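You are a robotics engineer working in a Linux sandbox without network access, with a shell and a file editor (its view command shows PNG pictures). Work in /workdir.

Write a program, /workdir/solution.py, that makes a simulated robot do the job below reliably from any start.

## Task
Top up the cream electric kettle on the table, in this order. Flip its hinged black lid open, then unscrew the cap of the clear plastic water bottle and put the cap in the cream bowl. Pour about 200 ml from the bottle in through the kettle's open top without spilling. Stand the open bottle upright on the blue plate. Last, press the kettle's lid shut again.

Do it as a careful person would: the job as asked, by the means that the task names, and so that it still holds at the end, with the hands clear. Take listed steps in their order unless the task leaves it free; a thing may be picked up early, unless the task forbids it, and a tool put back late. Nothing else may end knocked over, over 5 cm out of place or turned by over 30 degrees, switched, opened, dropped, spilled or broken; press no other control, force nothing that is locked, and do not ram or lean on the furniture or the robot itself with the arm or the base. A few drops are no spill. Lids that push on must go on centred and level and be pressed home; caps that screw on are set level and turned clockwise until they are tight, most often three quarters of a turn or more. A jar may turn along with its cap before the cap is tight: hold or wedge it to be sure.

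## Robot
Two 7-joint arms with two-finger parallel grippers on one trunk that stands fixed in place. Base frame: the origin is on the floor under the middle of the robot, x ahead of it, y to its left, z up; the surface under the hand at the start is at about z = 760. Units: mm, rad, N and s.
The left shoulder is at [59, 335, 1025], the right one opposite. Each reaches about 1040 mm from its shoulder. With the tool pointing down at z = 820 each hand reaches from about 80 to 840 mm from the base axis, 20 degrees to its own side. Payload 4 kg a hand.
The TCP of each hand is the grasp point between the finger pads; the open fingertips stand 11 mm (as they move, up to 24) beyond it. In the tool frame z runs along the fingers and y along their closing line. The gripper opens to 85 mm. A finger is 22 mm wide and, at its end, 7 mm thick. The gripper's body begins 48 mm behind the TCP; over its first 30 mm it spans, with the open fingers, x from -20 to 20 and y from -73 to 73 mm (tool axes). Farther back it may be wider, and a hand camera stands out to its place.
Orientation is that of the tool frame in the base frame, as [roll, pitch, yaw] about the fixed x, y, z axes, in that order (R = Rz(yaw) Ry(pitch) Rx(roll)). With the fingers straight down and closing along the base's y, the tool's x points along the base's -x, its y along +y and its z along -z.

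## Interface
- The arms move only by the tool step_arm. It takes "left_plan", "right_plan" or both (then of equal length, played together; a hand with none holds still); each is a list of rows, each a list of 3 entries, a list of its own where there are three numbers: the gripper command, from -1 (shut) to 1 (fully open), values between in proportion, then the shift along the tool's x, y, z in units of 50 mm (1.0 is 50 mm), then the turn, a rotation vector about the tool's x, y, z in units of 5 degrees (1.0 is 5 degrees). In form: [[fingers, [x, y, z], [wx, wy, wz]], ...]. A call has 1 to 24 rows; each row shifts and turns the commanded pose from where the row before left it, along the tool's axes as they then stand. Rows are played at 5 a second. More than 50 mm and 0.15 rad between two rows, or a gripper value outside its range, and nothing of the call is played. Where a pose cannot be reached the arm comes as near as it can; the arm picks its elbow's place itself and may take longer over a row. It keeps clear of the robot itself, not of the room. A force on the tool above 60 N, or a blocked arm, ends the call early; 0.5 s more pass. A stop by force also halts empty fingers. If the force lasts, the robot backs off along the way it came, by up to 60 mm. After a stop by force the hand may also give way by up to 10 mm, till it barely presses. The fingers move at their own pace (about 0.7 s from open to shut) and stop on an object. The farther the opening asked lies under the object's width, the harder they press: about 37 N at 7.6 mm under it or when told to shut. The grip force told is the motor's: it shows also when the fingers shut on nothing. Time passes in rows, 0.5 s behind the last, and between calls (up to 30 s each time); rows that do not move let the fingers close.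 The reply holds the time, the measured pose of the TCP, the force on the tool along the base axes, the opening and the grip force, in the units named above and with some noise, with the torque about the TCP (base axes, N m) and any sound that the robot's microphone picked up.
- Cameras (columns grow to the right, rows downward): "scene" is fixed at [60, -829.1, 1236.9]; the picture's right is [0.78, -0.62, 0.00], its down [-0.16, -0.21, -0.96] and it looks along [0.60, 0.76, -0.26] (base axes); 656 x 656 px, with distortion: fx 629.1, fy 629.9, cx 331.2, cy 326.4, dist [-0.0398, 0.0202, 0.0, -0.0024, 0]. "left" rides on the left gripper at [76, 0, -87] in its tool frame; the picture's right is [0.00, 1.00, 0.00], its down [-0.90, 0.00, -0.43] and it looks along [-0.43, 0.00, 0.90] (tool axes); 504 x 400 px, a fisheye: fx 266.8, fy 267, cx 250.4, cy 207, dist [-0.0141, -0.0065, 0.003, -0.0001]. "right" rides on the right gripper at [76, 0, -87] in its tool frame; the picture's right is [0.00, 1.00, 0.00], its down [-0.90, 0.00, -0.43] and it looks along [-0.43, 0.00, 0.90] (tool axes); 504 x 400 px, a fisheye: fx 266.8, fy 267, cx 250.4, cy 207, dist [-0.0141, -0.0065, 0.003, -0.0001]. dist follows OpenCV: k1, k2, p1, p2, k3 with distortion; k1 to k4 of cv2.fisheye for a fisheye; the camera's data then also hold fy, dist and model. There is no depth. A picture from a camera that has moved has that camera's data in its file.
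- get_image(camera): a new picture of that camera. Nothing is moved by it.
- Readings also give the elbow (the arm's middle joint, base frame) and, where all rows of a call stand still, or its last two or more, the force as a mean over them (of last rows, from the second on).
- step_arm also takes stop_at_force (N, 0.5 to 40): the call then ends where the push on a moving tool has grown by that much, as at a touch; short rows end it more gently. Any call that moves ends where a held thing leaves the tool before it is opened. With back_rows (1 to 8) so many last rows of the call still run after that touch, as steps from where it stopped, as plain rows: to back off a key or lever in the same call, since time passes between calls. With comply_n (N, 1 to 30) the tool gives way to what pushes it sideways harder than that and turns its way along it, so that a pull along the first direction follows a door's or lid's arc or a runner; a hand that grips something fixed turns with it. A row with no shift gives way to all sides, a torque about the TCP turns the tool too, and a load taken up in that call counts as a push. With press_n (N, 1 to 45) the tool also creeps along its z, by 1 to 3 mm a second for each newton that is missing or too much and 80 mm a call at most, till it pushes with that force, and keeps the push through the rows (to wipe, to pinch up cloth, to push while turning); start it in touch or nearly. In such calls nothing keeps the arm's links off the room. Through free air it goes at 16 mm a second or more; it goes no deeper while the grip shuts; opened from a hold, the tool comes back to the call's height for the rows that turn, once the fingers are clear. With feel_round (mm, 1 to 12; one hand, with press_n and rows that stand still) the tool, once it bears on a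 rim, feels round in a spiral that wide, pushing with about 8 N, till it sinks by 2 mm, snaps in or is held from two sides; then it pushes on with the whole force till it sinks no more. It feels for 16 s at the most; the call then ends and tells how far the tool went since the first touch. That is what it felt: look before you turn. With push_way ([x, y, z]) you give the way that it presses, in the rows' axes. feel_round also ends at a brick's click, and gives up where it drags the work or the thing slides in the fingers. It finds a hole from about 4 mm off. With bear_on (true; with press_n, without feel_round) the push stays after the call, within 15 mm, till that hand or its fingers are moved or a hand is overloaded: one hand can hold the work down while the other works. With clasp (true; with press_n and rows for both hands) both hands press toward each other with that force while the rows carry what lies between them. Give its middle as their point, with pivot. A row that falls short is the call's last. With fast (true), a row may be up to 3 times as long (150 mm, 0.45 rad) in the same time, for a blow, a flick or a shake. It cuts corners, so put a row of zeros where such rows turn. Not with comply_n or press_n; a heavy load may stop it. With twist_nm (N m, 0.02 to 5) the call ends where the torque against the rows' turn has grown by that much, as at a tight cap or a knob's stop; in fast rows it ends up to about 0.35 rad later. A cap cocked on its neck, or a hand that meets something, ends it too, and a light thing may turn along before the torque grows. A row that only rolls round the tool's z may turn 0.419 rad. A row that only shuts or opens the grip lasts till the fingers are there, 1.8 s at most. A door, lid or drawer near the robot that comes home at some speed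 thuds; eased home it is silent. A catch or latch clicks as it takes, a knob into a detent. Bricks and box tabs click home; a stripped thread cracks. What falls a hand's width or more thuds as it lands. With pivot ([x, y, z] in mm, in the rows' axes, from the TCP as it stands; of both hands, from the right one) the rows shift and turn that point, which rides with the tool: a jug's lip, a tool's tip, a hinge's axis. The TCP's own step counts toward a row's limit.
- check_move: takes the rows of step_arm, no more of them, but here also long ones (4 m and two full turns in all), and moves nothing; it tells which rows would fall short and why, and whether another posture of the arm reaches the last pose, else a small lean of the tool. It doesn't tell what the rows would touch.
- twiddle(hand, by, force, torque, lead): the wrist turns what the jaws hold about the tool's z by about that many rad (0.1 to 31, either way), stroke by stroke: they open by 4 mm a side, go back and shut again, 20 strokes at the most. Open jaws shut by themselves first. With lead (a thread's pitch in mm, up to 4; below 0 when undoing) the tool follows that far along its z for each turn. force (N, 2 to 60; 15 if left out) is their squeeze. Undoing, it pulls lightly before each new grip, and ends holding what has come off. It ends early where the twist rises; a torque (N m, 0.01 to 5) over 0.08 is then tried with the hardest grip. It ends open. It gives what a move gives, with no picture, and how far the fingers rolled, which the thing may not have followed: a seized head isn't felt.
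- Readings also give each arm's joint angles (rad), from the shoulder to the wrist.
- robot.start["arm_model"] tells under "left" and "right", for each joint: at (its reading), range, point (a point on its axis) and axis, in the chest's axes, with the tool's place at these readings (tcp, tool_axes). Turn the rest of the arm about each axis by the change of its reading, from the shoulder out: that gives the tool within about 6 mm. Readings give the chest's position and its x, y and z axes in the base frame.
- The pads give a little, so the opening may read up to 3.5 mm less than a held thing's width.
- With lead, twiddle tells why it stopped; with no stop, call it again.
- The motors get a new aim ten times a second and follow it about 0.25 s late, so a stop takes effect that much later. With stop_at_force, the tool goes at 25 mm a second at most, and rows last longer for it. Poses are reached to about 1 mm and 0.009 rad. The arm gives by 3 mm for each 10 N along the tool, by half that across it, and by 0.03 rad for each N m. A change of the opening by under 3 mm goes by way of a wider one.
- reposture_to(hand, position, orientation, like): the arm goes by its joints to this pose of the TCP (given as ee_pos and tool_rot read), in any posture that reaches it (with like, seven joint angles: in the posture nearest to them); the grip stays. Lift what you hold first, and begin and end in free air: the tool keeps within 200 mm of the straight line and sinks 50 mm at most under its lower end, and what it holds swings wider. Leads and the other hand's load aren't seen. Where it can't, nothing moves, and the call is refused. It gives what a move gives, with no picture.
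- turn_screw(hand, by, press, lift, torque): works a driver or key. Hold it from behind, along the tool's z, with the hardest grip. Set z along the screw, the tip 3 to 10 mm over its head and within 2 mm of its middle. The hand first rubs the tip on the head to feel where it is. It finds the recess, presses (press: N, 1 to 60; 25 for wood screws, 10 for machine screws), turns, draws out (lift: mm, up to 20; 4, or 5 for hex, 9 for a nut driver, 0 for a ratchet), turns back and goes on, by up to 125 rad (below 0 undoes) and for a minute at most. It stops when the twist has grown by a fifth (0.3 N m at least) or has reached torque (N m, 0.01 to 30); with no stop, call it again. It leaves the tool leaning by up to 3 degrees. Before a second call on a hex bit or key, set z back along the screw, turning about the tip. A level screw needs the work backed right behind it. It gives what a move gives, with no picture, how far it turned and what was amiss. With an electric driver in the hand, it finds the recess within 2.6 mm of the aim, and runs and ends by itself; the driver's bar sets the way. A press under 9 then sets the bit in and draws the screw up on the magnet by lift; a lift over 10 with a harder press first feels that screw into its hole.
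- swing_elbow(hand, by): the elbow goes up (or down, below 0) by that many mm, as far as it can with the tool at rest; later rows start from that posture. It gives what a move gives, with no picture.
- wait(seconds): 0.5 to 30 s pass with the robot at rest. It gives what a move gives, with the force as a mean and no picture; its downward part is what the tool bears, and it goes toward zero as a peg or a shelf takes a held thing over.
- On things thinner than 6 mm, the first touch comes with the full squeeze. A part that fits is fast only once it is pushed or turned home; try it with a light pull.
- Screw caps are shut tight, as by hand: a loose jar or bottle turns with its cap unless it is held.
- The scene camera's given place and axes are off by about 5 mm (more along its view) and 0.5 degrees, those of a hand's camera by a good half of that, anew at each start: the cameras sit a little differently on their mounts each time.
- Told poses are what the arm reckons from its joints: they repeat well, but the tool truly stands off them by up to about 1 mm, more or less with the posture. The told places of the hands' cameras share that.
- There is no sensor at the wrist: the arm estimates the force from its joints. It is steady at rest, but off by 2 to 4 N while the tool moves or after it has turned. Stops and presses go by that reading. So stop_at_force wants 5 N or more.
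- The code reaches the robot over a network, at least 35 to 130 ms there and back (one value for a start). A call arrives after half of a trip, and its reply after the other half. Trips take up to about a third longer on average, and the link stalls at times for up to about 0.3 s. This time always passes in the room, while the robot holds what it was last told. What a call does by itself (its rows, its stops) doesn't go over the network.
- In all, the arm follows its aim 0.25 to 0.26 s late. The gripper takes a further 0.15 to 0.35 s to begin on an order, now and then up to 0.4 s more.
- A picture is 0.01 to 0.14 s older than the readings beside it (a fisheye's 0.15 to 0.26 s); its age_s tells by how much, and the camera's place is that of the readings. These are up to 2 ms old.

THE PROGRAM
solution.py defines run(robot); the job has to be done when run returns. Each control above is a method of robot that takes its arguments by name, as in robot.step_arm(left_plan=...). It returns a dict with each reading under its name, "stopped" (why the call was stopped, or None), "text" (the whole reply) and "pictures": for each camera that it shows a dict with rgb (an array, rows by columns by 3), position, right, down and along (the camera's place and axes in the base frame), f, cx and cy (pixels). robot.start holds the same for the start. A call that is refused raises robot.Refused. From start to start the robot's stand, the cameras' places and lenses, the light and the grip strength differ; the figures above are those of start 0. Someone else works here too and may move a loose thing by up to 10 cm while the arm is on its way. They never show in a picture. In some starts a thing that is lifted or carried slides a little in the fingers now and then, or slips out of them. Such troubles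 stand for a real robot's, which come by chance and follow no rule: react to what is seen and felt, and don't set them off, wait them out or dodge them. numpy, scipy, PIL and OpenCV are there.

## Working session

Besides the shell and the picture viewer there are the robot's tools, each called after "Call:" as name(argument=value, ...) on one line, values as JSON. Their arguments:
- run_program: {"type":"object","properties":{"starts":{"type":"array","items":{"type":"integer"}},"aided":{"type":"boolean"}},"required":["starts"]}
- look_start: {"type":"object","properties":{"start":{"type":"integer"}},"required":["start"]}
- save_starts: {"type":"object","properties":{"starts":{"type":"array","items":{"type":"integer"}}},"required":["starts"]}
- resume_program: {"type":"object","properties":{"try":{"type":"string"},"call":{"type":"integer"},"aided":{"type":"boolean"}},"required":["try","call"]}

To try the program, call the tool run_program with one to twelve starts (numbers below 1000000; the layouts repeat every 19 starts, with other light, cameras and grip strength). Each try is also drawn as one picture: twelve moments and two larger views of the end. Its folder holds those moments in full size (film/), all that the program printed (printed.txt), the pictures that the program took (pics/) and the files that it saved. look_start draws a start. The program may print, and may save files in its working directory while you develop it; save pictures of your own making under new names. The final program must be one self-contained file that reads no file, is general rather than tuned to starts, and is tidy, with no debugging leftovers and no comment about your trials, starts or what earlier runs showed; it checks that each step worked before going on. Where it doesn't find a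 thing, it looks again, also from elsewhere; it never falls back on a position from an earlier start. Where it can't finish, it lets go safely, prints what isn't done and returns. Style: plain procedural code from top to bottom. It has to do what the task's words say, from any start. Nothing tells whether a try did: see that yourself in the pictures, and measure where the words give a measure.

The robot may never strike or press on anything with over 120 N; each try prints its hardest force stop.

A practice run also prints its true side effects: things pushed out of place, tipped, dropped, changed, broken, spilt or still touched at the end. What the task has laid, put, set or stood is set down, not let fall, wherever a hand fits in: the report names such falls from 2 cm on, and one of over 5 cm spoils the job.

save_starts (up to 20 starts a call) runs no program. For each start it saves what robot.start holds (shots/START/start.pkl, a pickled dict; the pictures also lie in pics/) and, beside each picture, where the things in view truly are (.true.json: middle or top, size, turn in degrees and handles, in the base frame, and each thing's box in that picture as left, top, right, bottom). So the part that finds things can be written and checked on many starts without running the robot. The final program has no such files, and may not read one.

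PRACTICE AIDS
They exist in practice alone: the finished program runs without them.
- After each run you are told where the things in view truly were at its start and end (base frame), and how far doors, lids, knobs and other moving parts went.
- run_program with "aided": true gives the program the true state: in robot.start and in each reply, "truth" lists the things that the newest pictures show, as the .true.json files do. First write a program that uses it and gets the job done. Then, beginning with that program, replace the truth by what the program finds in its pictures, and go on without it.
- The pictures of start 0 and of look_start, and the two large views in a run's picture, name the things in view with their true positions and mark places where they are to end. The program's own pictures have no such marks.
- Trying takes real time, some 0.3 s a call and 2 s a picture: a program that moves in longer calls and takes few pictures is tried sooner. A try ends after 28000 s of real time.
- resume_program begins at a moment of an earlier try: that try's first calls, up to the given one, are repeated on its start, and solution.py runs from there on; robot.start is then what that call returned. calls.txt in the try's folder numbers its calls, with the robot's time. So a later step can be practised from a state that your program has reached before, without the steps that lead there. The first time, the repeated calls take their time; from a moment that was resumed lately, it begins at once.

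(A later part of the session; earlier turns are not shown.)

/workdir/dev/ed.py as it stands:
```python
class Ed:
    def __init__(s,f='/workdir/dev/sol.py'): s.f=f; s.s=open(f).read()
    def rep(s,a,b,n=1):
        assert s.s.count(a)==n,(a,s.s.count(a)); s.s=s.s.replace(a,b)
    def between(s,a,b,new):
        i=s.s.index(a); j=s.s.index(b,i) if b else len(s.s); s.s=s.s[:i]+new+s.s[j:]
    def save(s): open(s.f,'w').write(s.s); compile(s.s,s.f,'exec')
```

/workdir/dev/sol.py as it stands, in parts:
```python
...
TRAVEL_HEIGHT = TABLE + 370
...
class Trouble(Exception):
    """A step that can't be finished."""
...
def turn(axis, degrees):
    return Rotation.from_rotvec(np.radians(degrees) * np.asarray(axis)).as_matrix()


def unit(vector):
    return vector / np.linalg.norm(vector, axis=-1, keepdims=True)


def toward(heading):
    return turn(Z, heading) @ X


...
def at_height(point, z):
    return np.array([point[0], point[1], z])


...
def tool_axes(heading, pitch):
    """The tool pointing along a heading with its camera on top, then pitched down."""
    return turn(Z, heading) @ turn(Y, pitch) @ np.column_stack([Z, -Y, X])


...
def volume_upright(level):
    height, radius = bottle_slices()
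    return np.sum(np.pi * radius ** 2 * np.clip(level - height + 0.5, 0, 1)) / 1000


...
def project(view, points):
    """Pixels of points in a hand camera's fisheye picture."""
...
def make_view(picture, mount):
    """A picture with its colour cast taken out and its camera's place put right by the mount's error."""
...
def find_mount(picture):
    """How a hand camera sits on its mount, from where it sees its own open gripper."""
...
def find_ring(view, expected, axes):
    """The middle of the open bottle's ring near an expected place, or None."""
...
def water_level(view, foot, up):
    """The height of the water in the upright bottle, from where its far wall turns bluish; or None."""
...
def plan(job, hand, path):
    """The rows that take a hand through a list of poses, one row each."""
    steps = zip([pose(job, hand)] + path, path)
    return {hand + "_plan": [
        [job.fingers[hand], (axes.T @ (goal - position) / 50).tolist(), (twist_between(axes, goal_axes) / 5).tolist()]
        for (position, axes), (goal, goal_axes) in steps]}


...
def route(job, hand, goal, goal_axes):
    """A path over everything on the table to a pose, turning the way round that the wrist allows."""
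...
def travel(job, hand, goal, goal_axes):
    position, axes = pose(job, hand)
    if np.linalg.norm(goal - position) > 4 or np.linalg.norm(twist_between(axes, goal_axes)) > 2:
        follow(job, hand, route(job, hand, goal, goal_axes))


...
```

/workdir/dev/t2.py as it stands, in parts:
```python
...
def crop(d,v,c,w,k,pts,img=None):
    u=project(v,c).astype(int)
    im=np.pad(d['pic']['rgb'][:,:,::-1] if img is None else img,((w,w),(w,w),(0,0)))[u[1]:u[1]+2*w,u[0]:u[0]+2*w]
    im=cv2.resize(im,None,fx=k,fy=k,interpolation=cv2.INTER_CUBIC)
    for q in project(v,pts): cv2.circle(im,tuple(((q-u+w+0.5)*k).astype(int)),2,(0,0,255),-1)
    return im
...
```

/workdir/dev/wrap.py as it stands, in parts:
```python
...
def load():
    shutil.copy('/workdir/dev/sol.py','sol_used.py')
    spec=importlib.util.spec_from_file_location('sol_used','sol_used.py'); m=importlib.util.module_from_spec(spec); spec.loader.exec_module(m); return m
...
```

```bash
cd /workdir && for s in 22 34 35 36 37; do echo == $s; grep -n -E "kettle \[|kettle NOT|fit_kettle|STAGED|moved electric kettle" runs/027_start$s/log.txt | awk '/STAGED/{f=1} f' | head -14 | cut -c1-200; done; ls runs/027_start22
```

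```text
== 22
44:STAGED
46:      TRUTH moved electric kettle lid [619.0, 184.0, 1016.0] -> [712.0, 161.0, 1016.0] yaw None tilt None now 81.8
47:      TRUTH moved electric kettle [620.0, 162.0, 858.0] -> [712.0, 139.0, 858.0] yaw 89.0 tilt 0 now None
48:       fit_kettle [710.3 107.7 132.8] share 0.60
49:       spot kettle [710.3 107.7 132.8] 82.0
60:      TRUTH moved electric kettle switch [716.0, 186.0, 782.0] -> [809.0, 161.0, 782.0] yaw None tilt None now 0.0
== 34
48:STAGED
50:      TRUTH moved electric kettle lid [619.0, 233.0, 1016.0] -> [581.0, 303.0, 1016.0] yaw None tilt None now 81.9
51:      TRUTH moved electric kettle [620.0, 211.0, 858.0] -> [582.0, 281.0, 858.0] yaw 91.0 tilt 0 now None
52:      TRUTH moved electric kettle switch [717.0, 235.0, 782.0] -> [678.0, 307.0, 782.0] yaw None tilt None now 0.0
53:       fit_kettle [574.8 252.8  70. ] share 0.60
54:       spot kettle [574.8 252.8  70. ] 82.0
== 35
43:STAGED
45:      TRUTH moved electric kettle lid [570.0, 233.0, 1016.0] -> [618.0, 282.0, 1016.0] yaw None tilt None now 81.8
46:      TRUTH moved electric kettle [570.0, 211.0, 858.0] -> [618.0, 260.0, 858.0] yaw 89.0 tilt 0 now None
47:       fit_kettle [613.8 230.5  90.7] share 0.69
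48:       spot kettle [613.8 230.5  90.7] 82.0
62:      TRUTH moved electric kettle switch [667.0, 235.0, 782.0] -> [715.0, 282.0, 782.0] yaw None tilt None now 0.0
109:       fit_kettle [617.3 227.5  88.1] share 1.00
110:       spot kettle [617.3 227.5  88.1] 82.0
118:       fit_kettle [617.4 227.8  88. ] share 0.99
119:       spot kettle [617.4 227.8  88. ] 82.0
126:       fit_kettle [617.8 229.   88. ] share 0.90
127:       spot kettle [617.8 229.   88. ] 82.0
143:       fit_kettle [617.5 228.   88. ] share 0.99
144:       spot kettle [617.5 228.   88. ] 82.0
== 36
48:STAGED
50:      TRUTH moved electric kettle lid [619.0, 233.0, 1016.0] -> [561.0, 253.0, 1016.0] yaw None tilt None now 81.9
51:      TRUTH moved electric kettle [620.0, 211.0, 858.0] -> [562.0, 232.0, 858.0] yaw 91.0 tilt 0 now None
52:       fit_kettle [559.1 201.7  91.6] share 0.67
53:       spot kettle [559.1 201.7  91.6] 82.0
80:      TRUTH moved electric kettle switch [717.0, 235.0, 782.0] -> [658.0, 258.0, 782.0] yaw None tilt None now 0.0
113:       fit_kettle [563.2 197.9  90.7] share 0.99
114:       spot kettle [563.2 197.9  90.7] 82.0
122:       fit_kettle [563.2 197.9  90.7] share 0.99
123:       spot kettle [563.2 197.9  90.7] 82.0
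130:       fit_kettle [563.4 198.6  90.6] share 0.89
131:       spot kettle [563.4 198.6  90.6] 82.0
146:       fit_kettle [563.2 198.   90.7] share 0.99
147:       spot kettle [563.2 198.   90.7] 82.0
== 37
44:STAGED
46:      TRUTH moved electric kettle lid [618.0, 234.0, 1016.0] -> [646.0, 176.0, 1016.0] yaw None tilt None now 81.8
47:      TRUTH moved electric kettle [620.0, 212.0, 858.0] -> [647.0, 155.0, 858.0] yaw 90.0 tilt 0 now None
48:       fit_kettle [645.2 122.4 124.2] share 0.47
49:       spot kettle NOT FOUND 82.0
60:      TRUTH moved electric kettle switch [716.0, 236.0, 782.0] -> [744.0, 178.0, 782.0] yaw None tilt None now 0.0
109:       fit_kettle [644.3 124.2  88.7] share 0.98
110:       spot kettle [644.3 124.2  88.7] 82.0
112:       fit_kettle [644.2 124.2  88.7] share 0.98
113:       spot kettle [644.2 124.2  88.7] 82.0
116:       fit_kettle [644.4 125.1  88.7] share 0.99
117:       spot kettle [644.4 125.1  88.7] 82.0
138:       fit_kettle [644.8 123.3  90.1] share 0.64
139:       fit_kettle [645.1 123.  125.3] share 0.48
__pycache__
calls.txt
film
film.png
log.txt
pics
printed.txt
sol_used.py
solution.py
start.pkl
v004_l.pkl
v006_r.pkl
v010_l.pkl
v013_l.pkl
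v020_l.pkl
v031_l.pkl
v033_r.pkl
v041_l.pkl
v044_l.pkl
v047_l.pkl
v050_l.pkl
v057_r.pkl
v060_r.pkl
v065_l.pkl
v068_r.pkl
v071_r.pkl
v078_r.pkl
v080_r.pkl
```

```bash
cd /workdir/dev && python3 - <<'E'
from ed import Ed
e=Ed()
e.rep('''        # An open kettle looks much alike from several sides, so it is sought only near its last heading.
        headings = last[2] + np.arange(-45, 45, 3) if angle else np.arange(-90, 270, 3)
''','''        headings = last[2] + np.arange(-45, 45, 3) if angle else np.arange(-90, 270, 3)
''')
e.rep('''    share, kettle = max(fits, key=lambda fit: fit[0], default=(0, None))
    return kettle if share > 0.55 else None
''','''    share, kettle = max(fits, key=lambda fit: fit[0], default=(0, None))
    if angle and 0.55 < share < 0.7:
        # An open kettle looks much alike from several sides: a poor fit tells its place but not its heading.
        kettle[2] = last[2]
    return kettle if share > 0.55 else None
''')
e.rep('''    kettle = job.places["kettle"]
    heading = kettle[2] - 15
    travel(job, "right", at_height(kettle, TRAVEL_HEIGHT + 20) - 280 * toward(heading), tool_axes(heading, 40))
''','''    kettle = job.places["kettle"]
    for distance, aside in ((280, 15), (330, 5), (300, 30), (380, 15)):
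        heading = kettle[2] - aside
        goal = at_height(kettle, TRAVEL_HEIGHT + 20) - distance * toward(heading), tool_axes(heading, 40)
        if "fall short" not in job.robot.check_move(**plan(job, "right", route(job, "right", *goal)))["text"]:
            travel(job, "right", *goal)
            return
    raise Trouble("the right hand can't get to face the kettle")
''')
e.save()
E
awk 'length>120' sol.py; cd /workdir; cat > solution.py <<'E'
import sys; sys.path.insert(0,'/workdir/dev')
import scen
S={22:('move_kettle',(95,-20),'unscrew_cap'),34:('move_kettle',(-40,70),'unscrew_cap'),35:('move_kettle',(-60,75),'unscrew_cap'),36:('move_kettle',(90,30),'unscrew_cap'),
   37:('move_kettle',(-95,0),'unscrew_cap'),38:('move_kettle',(-20,-90),'unscrew_cap')}
def run(robot): scen.run(robot,S)
E
```

```text
(no output)
```

Call:
run_program(starts=[22,34,35,36,37,38], aided=true)

```text
start 22: the program ran to its end; ended at 270 s after 158 calls; force stops 0; side effects: kettle was pushed out of place; picture: runs/028_start22/film.png
truly, at the start (base frame, mm): electric kettle lid middle [619.0, 134.0, 959.0], turned to -0.0 degrees (shut 0.0, open 82.0); water bottle middle [590.0, -120.0, 866.0], turned 90.0 degrees; electric kettle middle [620.0, 162.0, 858.0], turned 90.0 degrees; side plate middle [710.0, -330.0, 770.0], turned 90.0 degrees; lid middle [590.0, -120.0, 970.0], turned 90.0 degrees
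truly, at the end (base frame, mm): electric kettle lid middle [710.0, 116.0, 959.0], turned to -0.0 degrees (shut 0.0, open 82.0); water bottle middle [707.0, -328.0, 873.0], turned 86.0 degrees; electric kettle middle [711.0, 144.0, 858.0], turned 88.0 degrees; side plate middle [710.0, -330.0, 770.0], turned 90.0 degrees; cereal bowl middle [490.0, -300.0, 794.0], turned 90.0 degrees; lid middle [488.0, -301.0, 774.0], turned -25.0 degrees
truly, parts that move: electric kettle lid turns from 0 (shut) to 82 (open) degrees: -0 at the start, -0 to 82 on the way, -0 at the end; electric kettle switch turns from 0 (shut) to 14 (open) degrees: -0 at the start, -0 to -0 on the way, 0 at the end
SCENARIO ('move_kettle', (95, -20), 'unscrew_cap')
Poured about 200 ml.
The kettle is topped up.
real 290 s

start 34: the program ran to its end; ended at 268 s after 157 calls; force stops 0; side effects: kettle was pushed out of place; picture: runs/028_start34/film.png
truly, at the start (base frame, mm): electric kettle lid middle [619.0, 183.0, 959.0], turned to -0.0 degrees (shut 0.0, open 82.0); water bottle middle [590.0, -70.0, 866.0], turned 90.0 degrees; electric kettle middle [620.0, 211.0, 858.0], turned 90.0 degrees; side plate middle [710.0, -280.0, 770.0], turned 90.0 degrees; lid middle [590.0, -70.0, 970.0], turned 90.0 degrees; cereal bowl middle [490.0, -250.0, 794.0], turned 90.0 degrees
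truly, at the end (base frame, mm): electric kettle lid middle [582.0, 253.0, 959.0], turned to -0.0 degrees (shut 0.0, open 82.0); water bottle middle [706.0, -281.0, 873.0], turned 79.0 degrees; electric kettle middle [583.0, 281.0, 858.0], turned 90.0 degrees; side plate middle [710.0, -280.0, 770.0], turned 90.0 degrees; cereal bowl middle [490.0, -250.0, 794.0], turned 90.0 degrees; lid middle [488.0, -250.0, 774.0], turned -18.0 degrees; electric kettle switch middle [679.0, 305.0, 782.0], turned to 0.0 degrees (shut 0.0, open 14.0)
truly, parts that move: electric kettle lid turns from 0 (shut) to 82 (open) degrees: -0 at the start, -0 to 82 on the way, -0 at the end; electric kettle switch turns from 0 (shut) to 14 (open) degrees: -0 at the start, -0 to -0 on the way, 0 at the end
SCENARIO ('move_kettle', (-40, 70), 'unscrew_cap')
Poured about 201 ml.
The kettle is topped up.
real 293 s

start 35: the program ran to its end; ended at 281 s after 158 calls; force stops 0; side effects: kettle was pushed out of place; picture: runs/028_start35/film.png
truly, at the start (base frame, mm): electric kettle lid middle [569.0, 183.0, 959.0], turned to -0.0 degrees (shut 0.0, open 82.0); water bottle middle [540.0, -70.0, 866.0], turned 90.0 degrees; electric kettle middle [570.0, 211.0, 858.0], turned 90.0 degrees; side plate middle [660.0, -280.0, 770.0], turned 90.0 degrees; lid middle [540.0, -70.0, 970.0], turned 90.0 degrees; cereal bowl middle [440.0, -250.0, 794.0], turned 90.0 degrees
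truly, at the end (base frame, mm): electric kettle lid middle [511.0, 257.0, 959.0], turned to -0.0 degrees (shut 0.0, open 82.0); water bottle middle [656.0, -282.0, 873.0], turned 85.0 degrees; electric kettle middle [511.0, 285.0, 858.0], turned 90.0 degrees; side plate middle [660.0, -280.0, 770.0], turned 90.0 degrees; cereal bowl middle [440.0, -250.0, 794.0], turned 90.0 degrees; electric kettle switch middle [608.0, 309.0, 782.0], turned to 0.0 degrees (shut 0.0, open 14.0); lid middle [439.0, -252.0, 774.0], turned -18.0 degrees
truly, parts that move: electric kettle lid turns from 0 (shut) to 82 (open) degrees: -0 at the start, -0 to 82 on the way, -0 at the end; electric kettle switch turns from 0 (shut) to 14 (open) degrees: -0 at the start, -0 to -0 on the way, 0 at the end
SCENARIO ('move_kettle', (-60, 75), 'unscrew_cap')
Poured about 201 ml.
The kettle is topped up.
real 296 s

start 36: the program ran to its end; ended at 273 s after 157 calls; force stops 0; side effects: kettle was pushed out of place; picture: runs/028_start36/film.png
truly, at the start (base frame, mm): electric kettle lid middle [619.0, 183.0, 959.0], turned to -0.0 degrees (shut 0.0, open 82.0); water bottle middle [590.0, -70.0, 866.0], turned 90.0 degrees; electric kettle middle [620.0, 211.0, 858.0], turned 90.0 degrees; side plate middle [710.0, -280.0, 770.0], turned 90.0 degrees; lid middle [590.0, -70.0, 970.0], turned 90.0 degrees; cereal bowl middle [490.0, -250.0, 794.0], turned 90.0 degrees
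truly, at the end (base frame, mm): electric kettle lid middle [707.0, 210.0, 959.0], turned to -0.0 degrees (shut 0.0, open 82.0); water bottle middle [706.0, -280.0, 873.0], turned 83.0 degrees; electric kettle middle [708.0, 238.0, 858.0], turned 89.0 degrees; side plate middle [710.0, -280.0, 770.0], turned 90.0 degrees; cereal bowl middle [490.0, -250.0, 794.0], turned 90.0 degrees; lid middle [491.0, -251.0, 774.0], turned -19.0 degrees
truly, parts that move: electric kettle lid turns from 0 (shut) to 82 (open) degrees: -0 at the start, -0 to 82 on the way, -0 at the end; electric kettle switch turns from 0 (shut) to 14 (open) degrees: -0 at the start, -0 to -0 on the way, 0 at the end
SCENARIO ('move_kettle', (90, 30), 'unscrew_cap')
Poured about 199 ml.
The kettle is topped up.
real 275 s

start 37: the program ran to its end; ended at 282 s after 158 calls; force stops 0; side effects: kettle was pushed out of place; picture: runs/028_start37/film.png
truly, at the start (base frame, mm): electric kettle lid middle [619.0, 184.0, 959.0], turned to -0.0 degrees (shut 0.0, open 82.0); water bottle middle [590.0, -70.0, 866.0], turned 90.0 degrees; electric kettle middle [620.0, 212.0, 858.0], turned 90.0 degrees; side plate middle [710.0, -280.0, 770.0], turned 90.0 degrees; lid middle [590.0, -70.0, 970.0], turned 90.0 degrees; cereal bowl middle [490.0, -250.0, 794.0], turned 90.0 degrees
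truly, at the end (base frame, mm): electric kettle lid middle [540.0, 186.0, 959.0], turned to -0.0 degrees (shut 0.0, open 82.0); water bottle middle [706.0, -278.0, 873.0], turned 76.0 degrees; electric kettle middle [537.0, 214.0, 858.0], turned 98.0 degrees; side plate middle [710.0, -280.0, 770.0], turned 90.0 degrees; cereal bowl middle [490.0, -250.0, 794.0], turned 90.0 degrees; electric kettle switch middle [629.0, 251.0, 782.0], turned to 0.0 degrees (shut 0.0, open 14.0); lid middle [488.0, -250.0, 774.0], turned -20.0 degrees
truly, parts that move: electric kettle lid turns from 0 (shut) to 82 (open) degrees: -0 at the start, -0 to 82 on the way, -0 at the end; electric kettle switch turns from 0 (shut) to 14 (open) degrees: -0 at the start, -0 to -0 on the way, 0 at the end
SCENARIO ('move_kettle', (-95, 0), 'unscrew_cap')
Poured about 201 ml.
The kettle is topped up.
real 297 s

start 38: the program ran to its end; ended at 267 s after 157 calls; force stops 0; side effects: kettle was pushed out of place; picture: runs/028_start38/film.png
truly, at the start (base frame, mm): electric kettle lid middle [619.0, 134.0, 959.0], turned to -0.0 degrees (shut 0.0, open 82.0); water bottle middle [590.0, -120.0, 866.0], turned 90.0 degrees; electric kettle middle [620.0, 162.0, 858.0], turned 90.0 degrees; side plate middle [710.0, -330.0, 770.0], turned 90.0 degrees; lid middle [590.0, -120.0, 970.0], turned 90.0 degrees
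truly, at the end (base frame, mm): electric kettle lid middle [602.0, 48.0, 959.0], turned to -0.0 degrees (shut 0.0, open 82.0); water bottle middle [704.0, -327.0, 873.0], turned 31.0 degrees; electric kettle middle [603.0, 76.0, 858.0], turned 90.0 degrees; side plate middle [710.0, -330.0, 770.0], turned 90.0 degrees; cereal bowl middle [490.0, -300.0, 794.0], turned 90.0 degrees; lid middle [489.0, -300.0, 774.0], turned -25.0 degrees
truly, parts that move: electric kettle lid turns from 0 (shut) to 82 (open) degrees: -0 at the start, -0 to 82 on the way, -0 at the end; electric kettle switch turns from 0 (shut) to 14 (open) degrees: -0 at the start, -0 to -0 on the way, 0 at the end
SCENARIO ('move_kettle', (-20, -90), 'unscrew_cap')
Poured about 199 ml.
The kettle is topped up.
real 279 s
```

```bash
cd /workdir && cp dev/sol.py solution.py && cp dev/sol.py dev/sol_v2.py && python3 -m pyflakes solution.py 2>&1 | head; grep -n -E "open\(|truth|pickle|import " solution.py
```

```text
python3.13: No module named pyflakes
7:from types import SimpleNamespace
9:import cv2
10:import numpy as np
11:from scipy.ndimage import map_coordinates, maximum_filter
12:from scipy.optimize import brentq, least_squares
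13:from scipy.spatial.transform import Rotation
```

Call:
run_program(starts=[200,201,202,203,204,205,206,207,208,209,210,211])

```text
start 200: the program ran to its end; ended at 332 s after 191 calls; force stops 0; side effects: none; picture: runs/029_start200/film.png
truly, at the start (base frame, mm): electric kettle lid middle [569.0, 184.0, 959.0], turned to -0.0 degrees (shut 0.0, open 82.0); water bottle middle [540.0, -70.0, 866.0], turned 90.0 degrees; electric kettle middle [570.0, 212.0, 858.0], turned 90.0 degrees; side plate middle [660.0, -280.0, 770.0], turned 90.0 degrees; lid middle [540.0, -70.0, 970.0], turned 90.0 degrees; cereal bowl middle [440.0, -250.0, 794.0], turned 90.0 degrees
truly, at the end (base frame, mm): electric kettle lid middle [569.0, 184.0, 959.0], turned to -0.0 degrees (shut 0.0, open 82.0); water bottle middle [652.0, -279.0, 873.0], turned 74.0 degrees; electric kettle middle [570.0, 212.0, 858.0], turned 89.0 degrees; side plate middle [660.0, -280.0, 770.0], turned 90.0 degrees; cereal bowl middle [440.0, -250.0, 794.0], turned 90.0 degrees; lid middle [438.0, -249.0, 774.0], turned -18.0 degrees; electric kettle switch middle [667.0, 235.0, 782.0], turned to 0.0 degrees (shut 0.0, open 14.0)
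truly, parts that move: electric kettle lid turns from 0 (shut) to 82 (open) degrees: -0 at the start, -0 to 82 on the way, -0 at the end; electric kettle switch turns from 0 (shut) to 14 (open) degrees: -0 at the start, -0 to -0 on the way, 0 at the end
The bottle has slid by 11 mm and is taken anew.
Poured about 216 ml.
The kettle is topped up.

start 201: the program ran to its end; ended at 256 s after 150 calls; force stops 0; side effects: none; picture: runs/029_start201/film.png
truly, at the start (base frame, mm): electric kettle lid middle [619.0, 183.0, 959.0], turned to -0.0 degrees (shut 0.0, open 82.0); water bottle middle [590.0, -70.0, 866.0], turned 90.0 degrees; electric kettle middle [620.0, 211.0, 858.0], turned 90.0 degrees; side plate middle [710.0, -280.0, 770.0], turned 90.0 degrees; lid middle [590.0, -70.0, 970.0], turned 90.0 degrees
truly, at the end (base frame, mm): electric kettle lid middle [619.0, 184.0, 959.0], turned to -0.0 degrees (shut 0.0, open 82.0); water bottle middle [707.0, -281.0, 873.0], turned 78.0 degrees; electric kettle middle [619.0, 212.0, 858.0], turned 91.0 degrees; side plate middle [710.0, -280.0, 770.0], turned 90.0 degrees; cereal bowl middle [490.0, -250.0, 794.0], turned 90.0 degrees; lid middle [489.0, -253.0, 774.0], turned -20.0 degrees
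truly, parts that move: electric kettle lid turns from 0 (shut) to 82 (open) degrees: -0 at the start, -0 to 82 on the way, -0 at the end; electric kettle switch turns from 0 (shut) to 14 (open) degrees: -0 at the start, -0 to -0 on the way, 0 at the end
Poured about 197 ml.
The kettle is topped up.

start 202: the program ran to its end; ended at 267 s after 151 calls; force stops 0; side effects: none; picture: runs/029_start202/film.png
truly, at the start (base frame, mm): electric kettle lid middle [569.0, 183.0, 959.0], turned to -0.0 degrees (shut 0.0, open 82.0); water bottle middle [540.0, -70.0, 866.0], turned 90.0 degrees; electric kettle middle [570.0, 211.0, 858.0], turned 90.0 degrees; side plate middle [660.0, -280.0, 770.0], turned 90.0 degrees; lid middle [540.0, -70.0, 970.0], turned 90.0 degrees; cereal bowl middle [440.0, -250.0, 794.0], turned 90.0 degrees
truly, at the end (base frame, mm): electric kettle lid middle [569.0, 184.0, 959.0], turned to -0.0 degrees (shut 0.0, open 82.0); water bottle middle [655.0, -278.0, 873.0], turned 85.0 degrees; electric kettle middle [570.0, 212.0, 858.0], turned 89.0 degrees; side plate middle [660.0, -280.0, 770.0], turned 90.0 degrees; cereal bowl middle [440.0, -250.0, 794.0], turned 90.0 degrees; lid middle [437.0, -249.0, 774.0], turned -18.0 degrees; electric kettle switch middle [667.0, 235.0, 782.0], turned to 0.0 degrees (shut 0.0, open 14.0)
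truly, parts that move: electric kettle lid turns from 0 (shut) to 82 (open) degrees: -0 at the start, -0 to 82 on the way, -0 at the end; electric kettle switch turns from 0 (shut) to 14 (open) degrees: -0 at the start, -0 to -0 on the way, 0 at the end
Poured about 205 ml.
The kettle is topped up.

start 203: the program ran to its end; ended at 333 s after 192 calls; force stops 0; side effects: none; picture: runs/029_start203/film.png
truly, at the start (base frame, mm): electric kettle lid middle [619.0, 184.0, 959.0], turned to -0.0 degrees (shut 0.0, open 82.0); water bottle middle [590.0, -70.0, 866.0], turned 90.0 degrees; electric kettle middle [620.0, 212.0, 858.0], turned 90.0 degrees; side plate middle [710.0, -280.0, 770.0], turned 90.0 degrees; lid middle [590.0, -70.0, 970.0], turned 90.0 degrees; cereal bowl middle [490.0, -250.0, 794.0], turned 90.0 degrees
truly, at the end (base frame, mm): electric kettle lid middle [619.0, 184.0, 959.0], turned to -0.0 degrees (shut 0.0, open 82.0); water bottle middle [701.0, -275.0, 873.0], turned 67.0 degrees; electric kettle middle [620.0, 212.0, 858.0], turned 90.0 degrees; side plate middle [710.0, -280.0, 770.0], turned 90.0 degrees; cereal bowl middle [490.0, -250.0, 794.0], turned 90.0 degrees; lid middle [490.0, -251.0, 774.0], turned -19.0 degrees
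truly, parts that move: electric kettle lid turns from 0 (shut) to 82 (open) degrees: -0 at the start, -0 to 82 on the way, -0 at the end; electric kettle switch turns from 0 (shut) to 14 (open) degrees: -0 at the start, -0 to -0 on the way, 0 at the end
The bottle has slid by 13 mm and is taken anew.
Poured about 208 ml.
The kettle is topped up.

start 204: the program ran to its end; ended at 261 s after 149 calls; force stops 0; side effects: none; picture: runs/029_start204/film.png
truly, at the start (base frame, mm): electric kettle lid middle [569.0, 184.0, 959.0], turned to -0.0 degrees (shut 0.0, open 82.0); water bottle middle [540.0, -70.0, 866.0], turned 90.0 degrees; electric kettle middle [570.0, 212.0, 858.0], turned 90.0 degrees; side plate middle [660.0, -280.0, 770.0], turned 90.0 degrees; lid middle [540.0, -70.0, 970.0], turned 90.0 degrees; cereal bowl middle [440.0, -250.0, 794.0], turned 90.0 degrees
truly, at the end (base frame, mm): electric kettle lid middle [570.0, 185.0, 959.0], turned to -0.0 degrees (shut 0.0, open 82.0); water bottle middle [656.0, -282.0, 873.0], turned 89.0 degrees; electric kettle middle [570.0, 213.0, 858.0], turned 89.0 degrees; side plate middle [660.0, -280.0, 770.0], turned 90.0 degrees; cereal bowl middle [440.0, -250.0, 794.0], turned 90.0 degrees; lid middle [438.0, -250.0, 774.0], turned -17.0 degrees; electric kettle switch middle [667.0, 236.0, 782.0], turned to 0.0 degrees (shut 0.0, open 14.0)
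truly, parts that move: electric kettle lid turns from 0 (shut) to 82 (open) degrees: -0 at the start, -0 to 82 on the way, -0 at the end; electric kettle switch turns from 0 (shut) to 14 (open) degrees: -0 at the start, -0 to -0 on the way, 0 at the end
Poured about 200 ml.
The kettle is topped up.

start 205: the program ran to its end; ended at 255 s after 150 calls; force stops 0; side effects: none; picture: runs/029_start205/film.png
truly, at the start (base frame, mm): electric kettle lid middle [619.0, 183.0, 959.0], turned to -0.0 degrees (shut 0.0, open 82.0); water bottle middle [590.0, -70.0, 866.0], turned 90.0 degrees; electric kettle middle [620.0, 211.0, 858.0], turned 90.0 degrees; side plate middle [710.0, -280.0, 770.0], turned 90.0 degrees; lid middle [590.0, -70.0, 970.0], turned 90.0 degrees; cereal bowl middle [490.0, -250.0, 794.0], turned 90.0 degrees
truly, at the end (base frame, mm): electric kettle lid middle [619.0, 184.0, 959.0], turned to -0.0 degrees (shut 0.0, open 82.0); water bottle middle [705.0, -281.0, 873.0], turned 79.0 degrees; electric kettle middle [620.0, 212.0, 858.0], turned 90.0 degrees; side plate middle [710.0, -280.0, 770.0], turned 90.0 degrees; cereal bowl middle [490.0, -250.0, 794.0], turned 90.0 degrees; lid middle [488.0, -250.0, 774.0], turned -19.0 degrees
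truly, parts that move: electric kettle lid turns from 0 (shut) to 82 (open) degrees: -0 at the start, -0 to 82 on the way, -0 at the end; electric kettle switch turns from 0 (shut) to 14 (open) degrees: -0 at the start, -0 to -0 on the way, 0 at the end
Poured about 194 ml.
The kettle is topped up.

start 206: the program ran to its end; ended at 252 s after 149 calls; force stops 0; side effects: none; picture: runs/029_start206/film.png
truly, at the start (base frame, mm): electric kettle lid middle [569.0, 183.0, 959.0], turned to -0.0 degrees (shut 0.0, open 82.0); water bottle middle [540.0, -70.0, 866.0], turned 90.0 degrees; electric kettle middle [570.0, 211.0, 858.0], turned 90.0 degrees; side plate middle [660.0, -280.0, 770.0], turned 90.0 degrees; lid middle [540.0, -70.0, 970.0], turned 90.0 degrees; cereal bowl middle [440.0, -250.0, 794.0], turned 90.0 degrees
truly, at the end (base frame, mm): electric kettle lid middle [571.0, 186.0, 959.0], turned to -0.0 degrees (shut 0.0, open 82.0); water bottle middle [654.0, -282.0, 873.0], turned 88.0 degrees; electric kettle middle [572.0, 214.0, 858.0], turned 88.0 degrees; side plate middle [660.0, -280.0, 770.0], turned 90.0 degrees; cereal bowl middle [440.0, -250.0, 794.0], turned 90.0 degrees; lid middle [439.0, -250.0, 774.0], turned -18.0 degrees; electric kettle switch middle [670.0, 235.0, 782.0], turned to 0.0 degrees (shut 0.0, open 14.0)
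truly, parts that move: electric kettle lid turns from 0 (shut) to 82 (open) degrees: -0 at the start, -0 to 82 on the way, -0 at the end; electric kettle switch turns from 0 (shut) to 14 (open) degrees: -0 at the start, -0 to -0 on the way, 0 at the end
Poured about 200 ml.
The kettle is topped up.

start 207: the program ran to its end; ended at 263 s after 148 calls; force stops 0; side effects: none; picture: runs/029_start207/film.png
truly, at the start (base frame, mm): electric kettle lid middle [619.0, 183.0, 959.0], turned to -0.0 degrees (shut 0.0, open 82.0); water bottle middle [590.0, -70.0, 866.0], turned 90.0 degrees; electric kettle middle [620.0, 211.0, 858.0], turned 90.0 degrees; side plate middle [710.0, -280.0, 770.0], turned 90.0 degrees; lid middle [590.0, -70.0, 970.0], turned 90.0 degrees
truly, at the end (base frame, mm): electric kettle lid middle [619.0, 183.0, 959.0], turned to -0.0 degrees (shut 0.0, open 82.0); water bottle middle [704.0, -281.0, 873.0], turned 79.0 degrees; electric kettle middle [620.0, 211.0, 858.0], turned 89.0 degrees; side plate middle [710.0, -280.0, 770.0], turned 90.0 degrees; cereal bowl middle [490.0, -250.0, 794.0], turned 90.0 degrees; lid middle [488.0, -250.0, 774.0], turned -19.0 degrees
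truly, parts that move: electric kettle lid turns from 0 (shut) to 82 (open) degrees: -0 at the start, -0 to 82 on the way, -0 at the end; electric kettle switch turns from 0 (shut) to 14 (open) degrees: -0 at the start, -0 to -0 on the way, 0 at the end
Poured about 194 ml.
The kettle is topped up.

start 208: the program ran to its end; ended at 259 s after 150 calls; force stops 0; side effects: none; picture: runs/029_start208/film.png
truly, at the start (base frame, mm): electric kettle lid middle [619.0, 183.0, 959.0], turned to -0.0 degrees (shut 0.0, open 82.0); water bottle middle [590.0, -70.0, 866.0], turned 90.0 degrees; electric kettle middle [620.0, 211.0, 858.0], turned 90.0 degrees; side plate middle [710.0, -280.0, 770.0], turned 90.0 degrees; lid middle [590.0, -70.0, 970.0], turned 90.0 degrees; cereal bowl middle [490.0, -250.0, 794.0], turned 90.0 degrees
truly, at the end (base frame, mm): electric kettle lid middle [620.0, 185.0, 959.0], turned to -0.0 degrees (shut 0.0, open 82.0); water bottle middle [706.0, -280.0, 873.0], turned 85.0 degrees; electric kettle middle [621.0, 213.0, 858.0], turned 89.0 degrees; side plate middle [710.0, -280.0, 770.0], turned 90.0 degrees; cereal bowl middle [490.0, -250.0, 794.0], turned 90.0 degrees; lid middle [487.0, -251.0, 774.0], turned -18.0 degrees
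truly, parts that move: electric kettle lid turns from 0 (shut) to 82 (open) degrees: -0 at the start, -0 to 82 on the way, -0 at the end; electric kettle switch turns from 0 (shut) to 14 (open) degrees: -0 at the start, -0 to -0 on the way, 0 at the end
Poured about 197 ml.
The kettle is topped up.

start 209: the program ran to its end; ended at 258 s after 150 calls; force stops 0; side effects: none; picture: runs/029_start209/film.png
truly, at the start (base frame, mm): electric kettle lid middle [619.0, 134.0, 959.0], turned to -0.0 degrees (shut 0.0, open 82.0); water bottle middle [590.0, -120.0, 866.0], turned 90.0 degrees; electric kettle middle [620.0, 162.0, 858.0], turned 90.0 degrees; side plate middle [710.0, -330.0, 770.0], turned 90.0 degrees; lid middle [590.0, -120.0, 970.0], turned 90.0 degrees; cereal bowl middle [490.0, -300.0, 794.0], turned 90.0 degrees
truly, at the end (base frame, mm): electric kettle lid middle [618.0, 134.0, 959.0], turned to -0.0 degrees (shut 0.0, open 82.0); water bottle middle [705.0, -331.0, 873.0], turned 86.0 degrees; electric kettle middle [619.0, 162.0, 858.0], turned 89.0 degrees; side plate middle [710.0, -330.0, 770.0], turned 90.0 degrees; cereal bowl middle [490.0, -300.0, 794.0], turned 90.0 degrees; lid middle [488.0, -299.0, 774.0], turned -24.0 degrees
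truly, parts that move: electric kettle lid turns from 0 (shut) to 82 (open) degrees: -0 at the start, -0 to 82 on the way, -0 at the end; electric kettle switch turns from 0 (shut) to 14 (open) degrees: -0 at the start, -0 to -0 on the way, 0 at the end
Poured about 191 ml.
The kettle is topped up.

start 210: the program ran to its end; ended at 251 s after 149 calls; force stops 0; side effects: none; picture: runs/029_start210/film.png
truly, at the start (base frame, mm): electric kettle lid middle [569.0, 183.0, 959.0], turned to -0.0 degrees (shut 0.0, open 82.0); water bottle middle [540.0, -70.0, 866.0], turned 90.0 degrees; electric kettle middle [570.0, 211.0, 858.0], turned 90.0 degrees; side plate middle [660.0, -280.0, 770.0], turned 90.0 degrees; lid middle [540.0, -70.0, 970.0], turned 90.0 degrees; cereal bowl middle [440.0, -250.0, 794.0], turned 90.0 degrees
truly, at the end (base frame, mm): electric kettle lid middle [571.0, 185.0, 959.0], turned to -0.0 degrees (shut 0.0, open 82.0); water bottle middle [654.0, -280.0, 873.0], turned 87.0 degrees; electric kettle middle [572.0, 213.0, 858.0], turned 89.0 degrees; side plate middle [660.0, -280.0, 770.0], turned 90.0 degrees; cereal bowl middle [440.0, -250.0, 794.0], turned 90.0 degrees; lid middle [440.0, -249.0, 774.0], turned -17.0 degrees; electric kettle switch middle [669.0, 235.0, 782.0], turned to 0.0 degrees (shut 0.0, open 14.0)
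truly, parts that move: electric kettle lid turns from 0 (shut) to 82 (open) degrees: -0 at the start, -0 to 82 on the way, -0 at the end; electric kettle switch turns from 0 (shut) to 14 (open) degrees: -0 at the start, -0 to -0 on the way, 0 at the end
Poured about 217 ml.
The kettle is topped up.

start 211: the program ran to its end; ended at 260 s after 150 calls; force stops 0; side effects: none; picture: runs/029_start211/film.png
truly, at the start (base frame, mm): electric kettle lid middle [619.0, 184.0, 959.0], turned to -0.0 degrees (shut 0.0, open 82.0); water bottle middle [590.0, -70.0, 866.0], turned 90.0 degrees; electric kettle middle [620.0, 212.0, 858.0], turned 90.0 degrees; side plate middle [710.0, -280.0, 770.0], turned 90.0 degrees; lid middle [590.0, -70.0, 970.0], turned 90.0 degrees; cereal bowl middle [490.0, -250.0, 794.0], turned 90.0 degrees
truly, at the end (base frame, mm): electric kettle lid middle [619.0, 184.0, 959.0], turned to -0.0 degrees (shut 0.0, open 82.0); water bottle middle [706.0, -281.0, 873.0], turned 79.0 degrees; electric kettle middle [619.0, 212.0, 858.0], turned 90.0 degrees; side plate middle [710.0, -280.0, 770.0], turned 90.0 degrees; cereal bowl middle [490.0, -250.0, 794.0], turned 90.0 degrees; lid middle [489.0, -249.0, 774.0], turned -19.0 degrees
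truly, parts that move: electric kettle lid turns from 0 (shut) to 82 (open) degrees: -0 at the start, -0 to 82 on the way, -0 at the end; electric kettle switch turns from 0 (shut) to 14 (open) degrees: -0 at the start, -0 to -0 on the way, 0 at the end
Poured about 209 ml.
The kettle is topped up.
```

View /workdir/runs/029_start200/film.png

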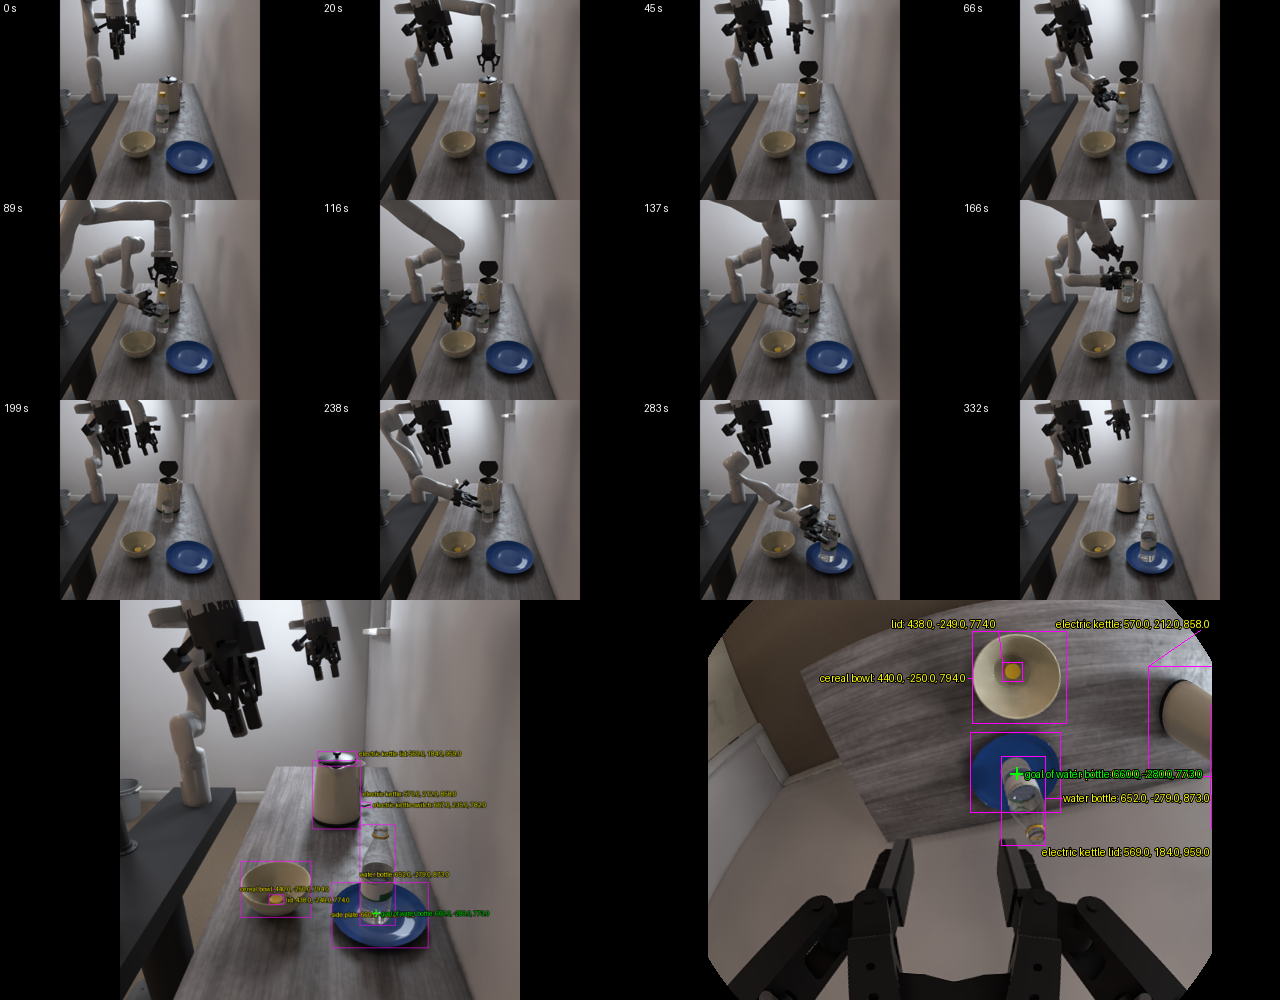

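View /workdir/runs/029_start203/film.png

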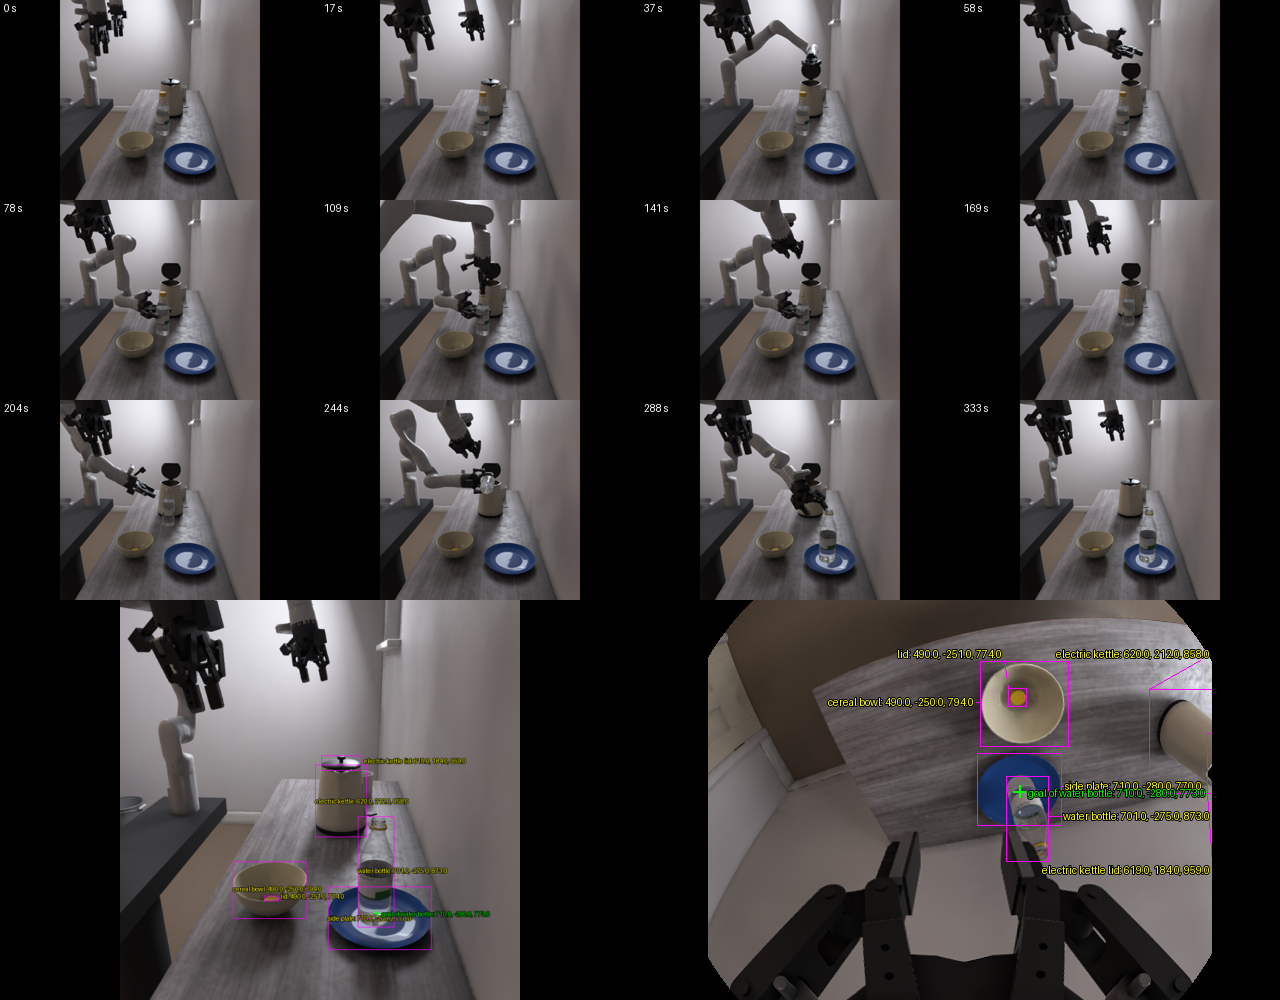

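```bash
cd /workdir; ls runs/029_start210 runs/029_start210/film; ls runs/029_start210/pics | tr '\n' ' '; echo; cat runs/029_start210/calls.txt | cut -c1-160 | sed -n 85,150p
```

```text
runs/029_start210:
calls.txt
film
film.png
pics
printed.txt
solution.py

runs/029_start210/film:
00_0s.png
01_20s.png
02_35s.png
03_61s.png
04_72s.png
05_104s.png
06_116s.png
07_137s.png
08_157s.png
09_188s.png
10_210s.png
11_251s.png
000_left.json 000_left.png 000_right.json 000_right.png 000_scene.json 000_scene.png 005_left.json 005_left.png 007_right.json 007_right.png 012_left.json 012_left.png 016_left.json 016_left.png 024_left.json 024_left.png 027_left.json 027_left.png 029_right.json 029_right.png 039_left.json 039_left.png 043_left.json 043_left.png 047_left.json 047_left.png 050_left.json 050_left.png 059_right.json 059_right.png 063_right.json 063_right.png 069_left.json 069_left.png 073_right.json 073_right.png 077_right.json 077_right.png 086_right.json 086_right.png 088_right.json 088_right.png 093_right.json 093_right.png 097_left.json 097_left.png 099_right.json 099_right.png 103_left.json 103_left.png 105_right.json 105_right.png 110_left.json 110_left.png 115_left.json 115_left.png 120_right.json 120_right.png 125_left.json 125_left.png 128_right.json 128_right.png 131_left.json 131_left.png 135_left.json 135_left.png 138_left.json 138_left.png 141_left.json 141_left.png 145_right.json 145_right.png 147_left.json 147_left.png 153_left.json 153_left.png 162_left.json 162_left.png 165_left.json 165_left.png 174_left.json 174_left.png 
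85 150.0 s wait
86 150.1 s get_image
87 152.0 s step_arm
88 156.8 s step_arm
89 157.8 s wait
90 157.9 s get_image
91 161.8 s wait
92 164.2 s step_arm
93 165.3 s wait
94 165.3 s get_image
95 170.6 s step_arm
96 170.6 s check_move
97 171.8 s step_arm
98 172.9 s wait
99 172.9 s get_image
100 173.1 s check_move
101 175.3 s step_arm
102 176.3 s wait
103 176.4 s get_image
104 181.6 s step_arm
105 182.7 s wait
106 182.8 s get_image
107 183.2 s check_move
108 184.3 s wait
109 184.3 s get_image
110 188.0 s step_arm
111 189.0 s wait
112 189.1 s get_image
113 191.1 s step_arm
114 192.2 s wait
115 192.2 s get_image
116 194.5 s step_arm
117 195.5 s wait
118 195.6 s get_image
119 197.8 s step_arm
120 198.9 s wait
121 199.0 s get_image
122 200.4 s wait
123 200.5 s get_image
124 201.4 s step_arm
125 203.1 s step_arm
126 204.3 s step_arm
127 207.5 s step_arm
128 208.6 s wait
129 208.6 s get_image
130 210.1 s step_arm
131 212.9 s step_arm
132 218.3 s reposture_to
133 223.7 s step_arm
134 226.1 s step_arm
135 227.2 s wait
136 227.2 s get_image
137 230.4 s step_arm
138 231.4 s wait
139 231.5 s get_image
140 233.6 s step_arm
141 235.0 s step_arm
142 240.4 s step_arm
143 241.9 s step_arm
144 243.1 s step_arm
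145 244.7 s step_arm
146 245.8 s wait
147 245.8 s get_image
148 247.3 s step_arm
149 250.5 s step_arm
```

```bash
cd /workdir && cat runs/029_start210/pics/115_left.json | head -c 900; echo; cat > dev/chk.py <<'E'
import sys,glob,json,re,numpy as np,cv2
from PIL import Image,ImageDraw
sys.path.insert(0,'/workdir/dev'); import sol
def pic(f):
    j=json.load(open(f[:-4]+'.json')); j={k:(np.array(v) if isinstance(v,list) else v) for k,v in j.items()}
    j['rgb']=np.array(Image.open(f).convert('RGB')); return j
tiles=[]
for d in sorted(glob.glob('/workdir/runs/%s_start*'%sys.argv[1])):
    mount=sol.find_mount(pic(d+'/pics/000_left.png')); res=[]
    for f in sorted(glob.glob(d+'/pics/*_left.png'))[1:]:
        p=pic(f); v=sol.make_view(p,mount)
        tool=np.column_stack([p['right'],p['down'],p['along']])@sol.CAMERA_AXES.T
        if tool[2,0]<0.995: continue
        tcp=p['position']-tool@sol.CAMERA_PLACE
        ring=sol.find_ring(v,tcp+90*tool[:,0],np.eye(3))
        if ring is None or np.linalg.norm(ring-tcp-90*tool[:,0])>9: continue
        foot=ring-200*sol.Z; l=sol.water_level(v,foot,sol.Z)
        if l: res.append((f,v,foot,l,p))
    print(d[-8:],[round(sol.volume_upright(r[3])) for r in res])
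    col=[]
    for f,v,foot,l,p in (res[0],res[-1]):
        im=Image.fromarray(np.clip(p['rgb']*1.25,0,255).astype(np.uint8)); dr=ImageDraw.Draw(im)
        away=sol.unit(sol.at_height(foot-v.position,0))
        for h,c in ((139,'red'),(74.5,'lime')):
            for a in (-38,38):
                q=sol.project(v,foot+h*sol.Z+31.4*sol.turn(sol.Z,a)@away); dr.line([q[0]-5,q[1],q[0]+5,q[1]],fill=c)
        im=im.crop((170,70,330,300)).resize((213,306)); ImageDraw.Draw(im).text((2,2),d[-3:]); col.append(np.array(im))
    tiles.append(np.vstack(col))
Image.fromarray(np.vstack([np.hstack(tiles[:6]),np.hstack(tiles[6:12])])).save('/workdir/dev/levels.png')
E
python3 dev/chk.py 029
```

```text
{"position": [483.4, 114.3, 1029.0], "right": [-0.006, -0.577, 0.8167], "down": [-0.4331, -0.7347, -0.5222], "along": [0.9014, -0.3568, -0.2455], "f": 266.8, "cx": 250.4, "cy": 207.0, "fy": 267.0, "dist": [-0.0141, -0.0065, 0.003, -0.0001], "model": "fisheye", "age_s": 0.164}
start200 [426, 427, 217, 215, 218, 215, 213, 330]
start201 [427, 424, 229, 224, 229, 226, 227, 229]
start202 [426, 426, 224, 224, 227, 226, 217, 339]
start203 [424, 421, 210, 209, 201, 206, 204, 206]
start204 [427, 426, 229, 229, 235, 224, 234, 342]
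start205 [426, 424, 227, 227, 227, 229, 223, 227]
start206 [426, 424, 226, 226, 229, 221, 230, 232]
start207 [426, 424, 230, 226, 234, 224, 224, 234]
start208 [424, 423, 229, 227, 226, 226, 223, 226]
start209 [426, 424, 235, 235, 224, 221, 229, 230]
start210 [426, 423, 217, 213, 215, 209, 210, 217]
start211 [426, 424, 217, 217, 223, 230, 212, 337]
```

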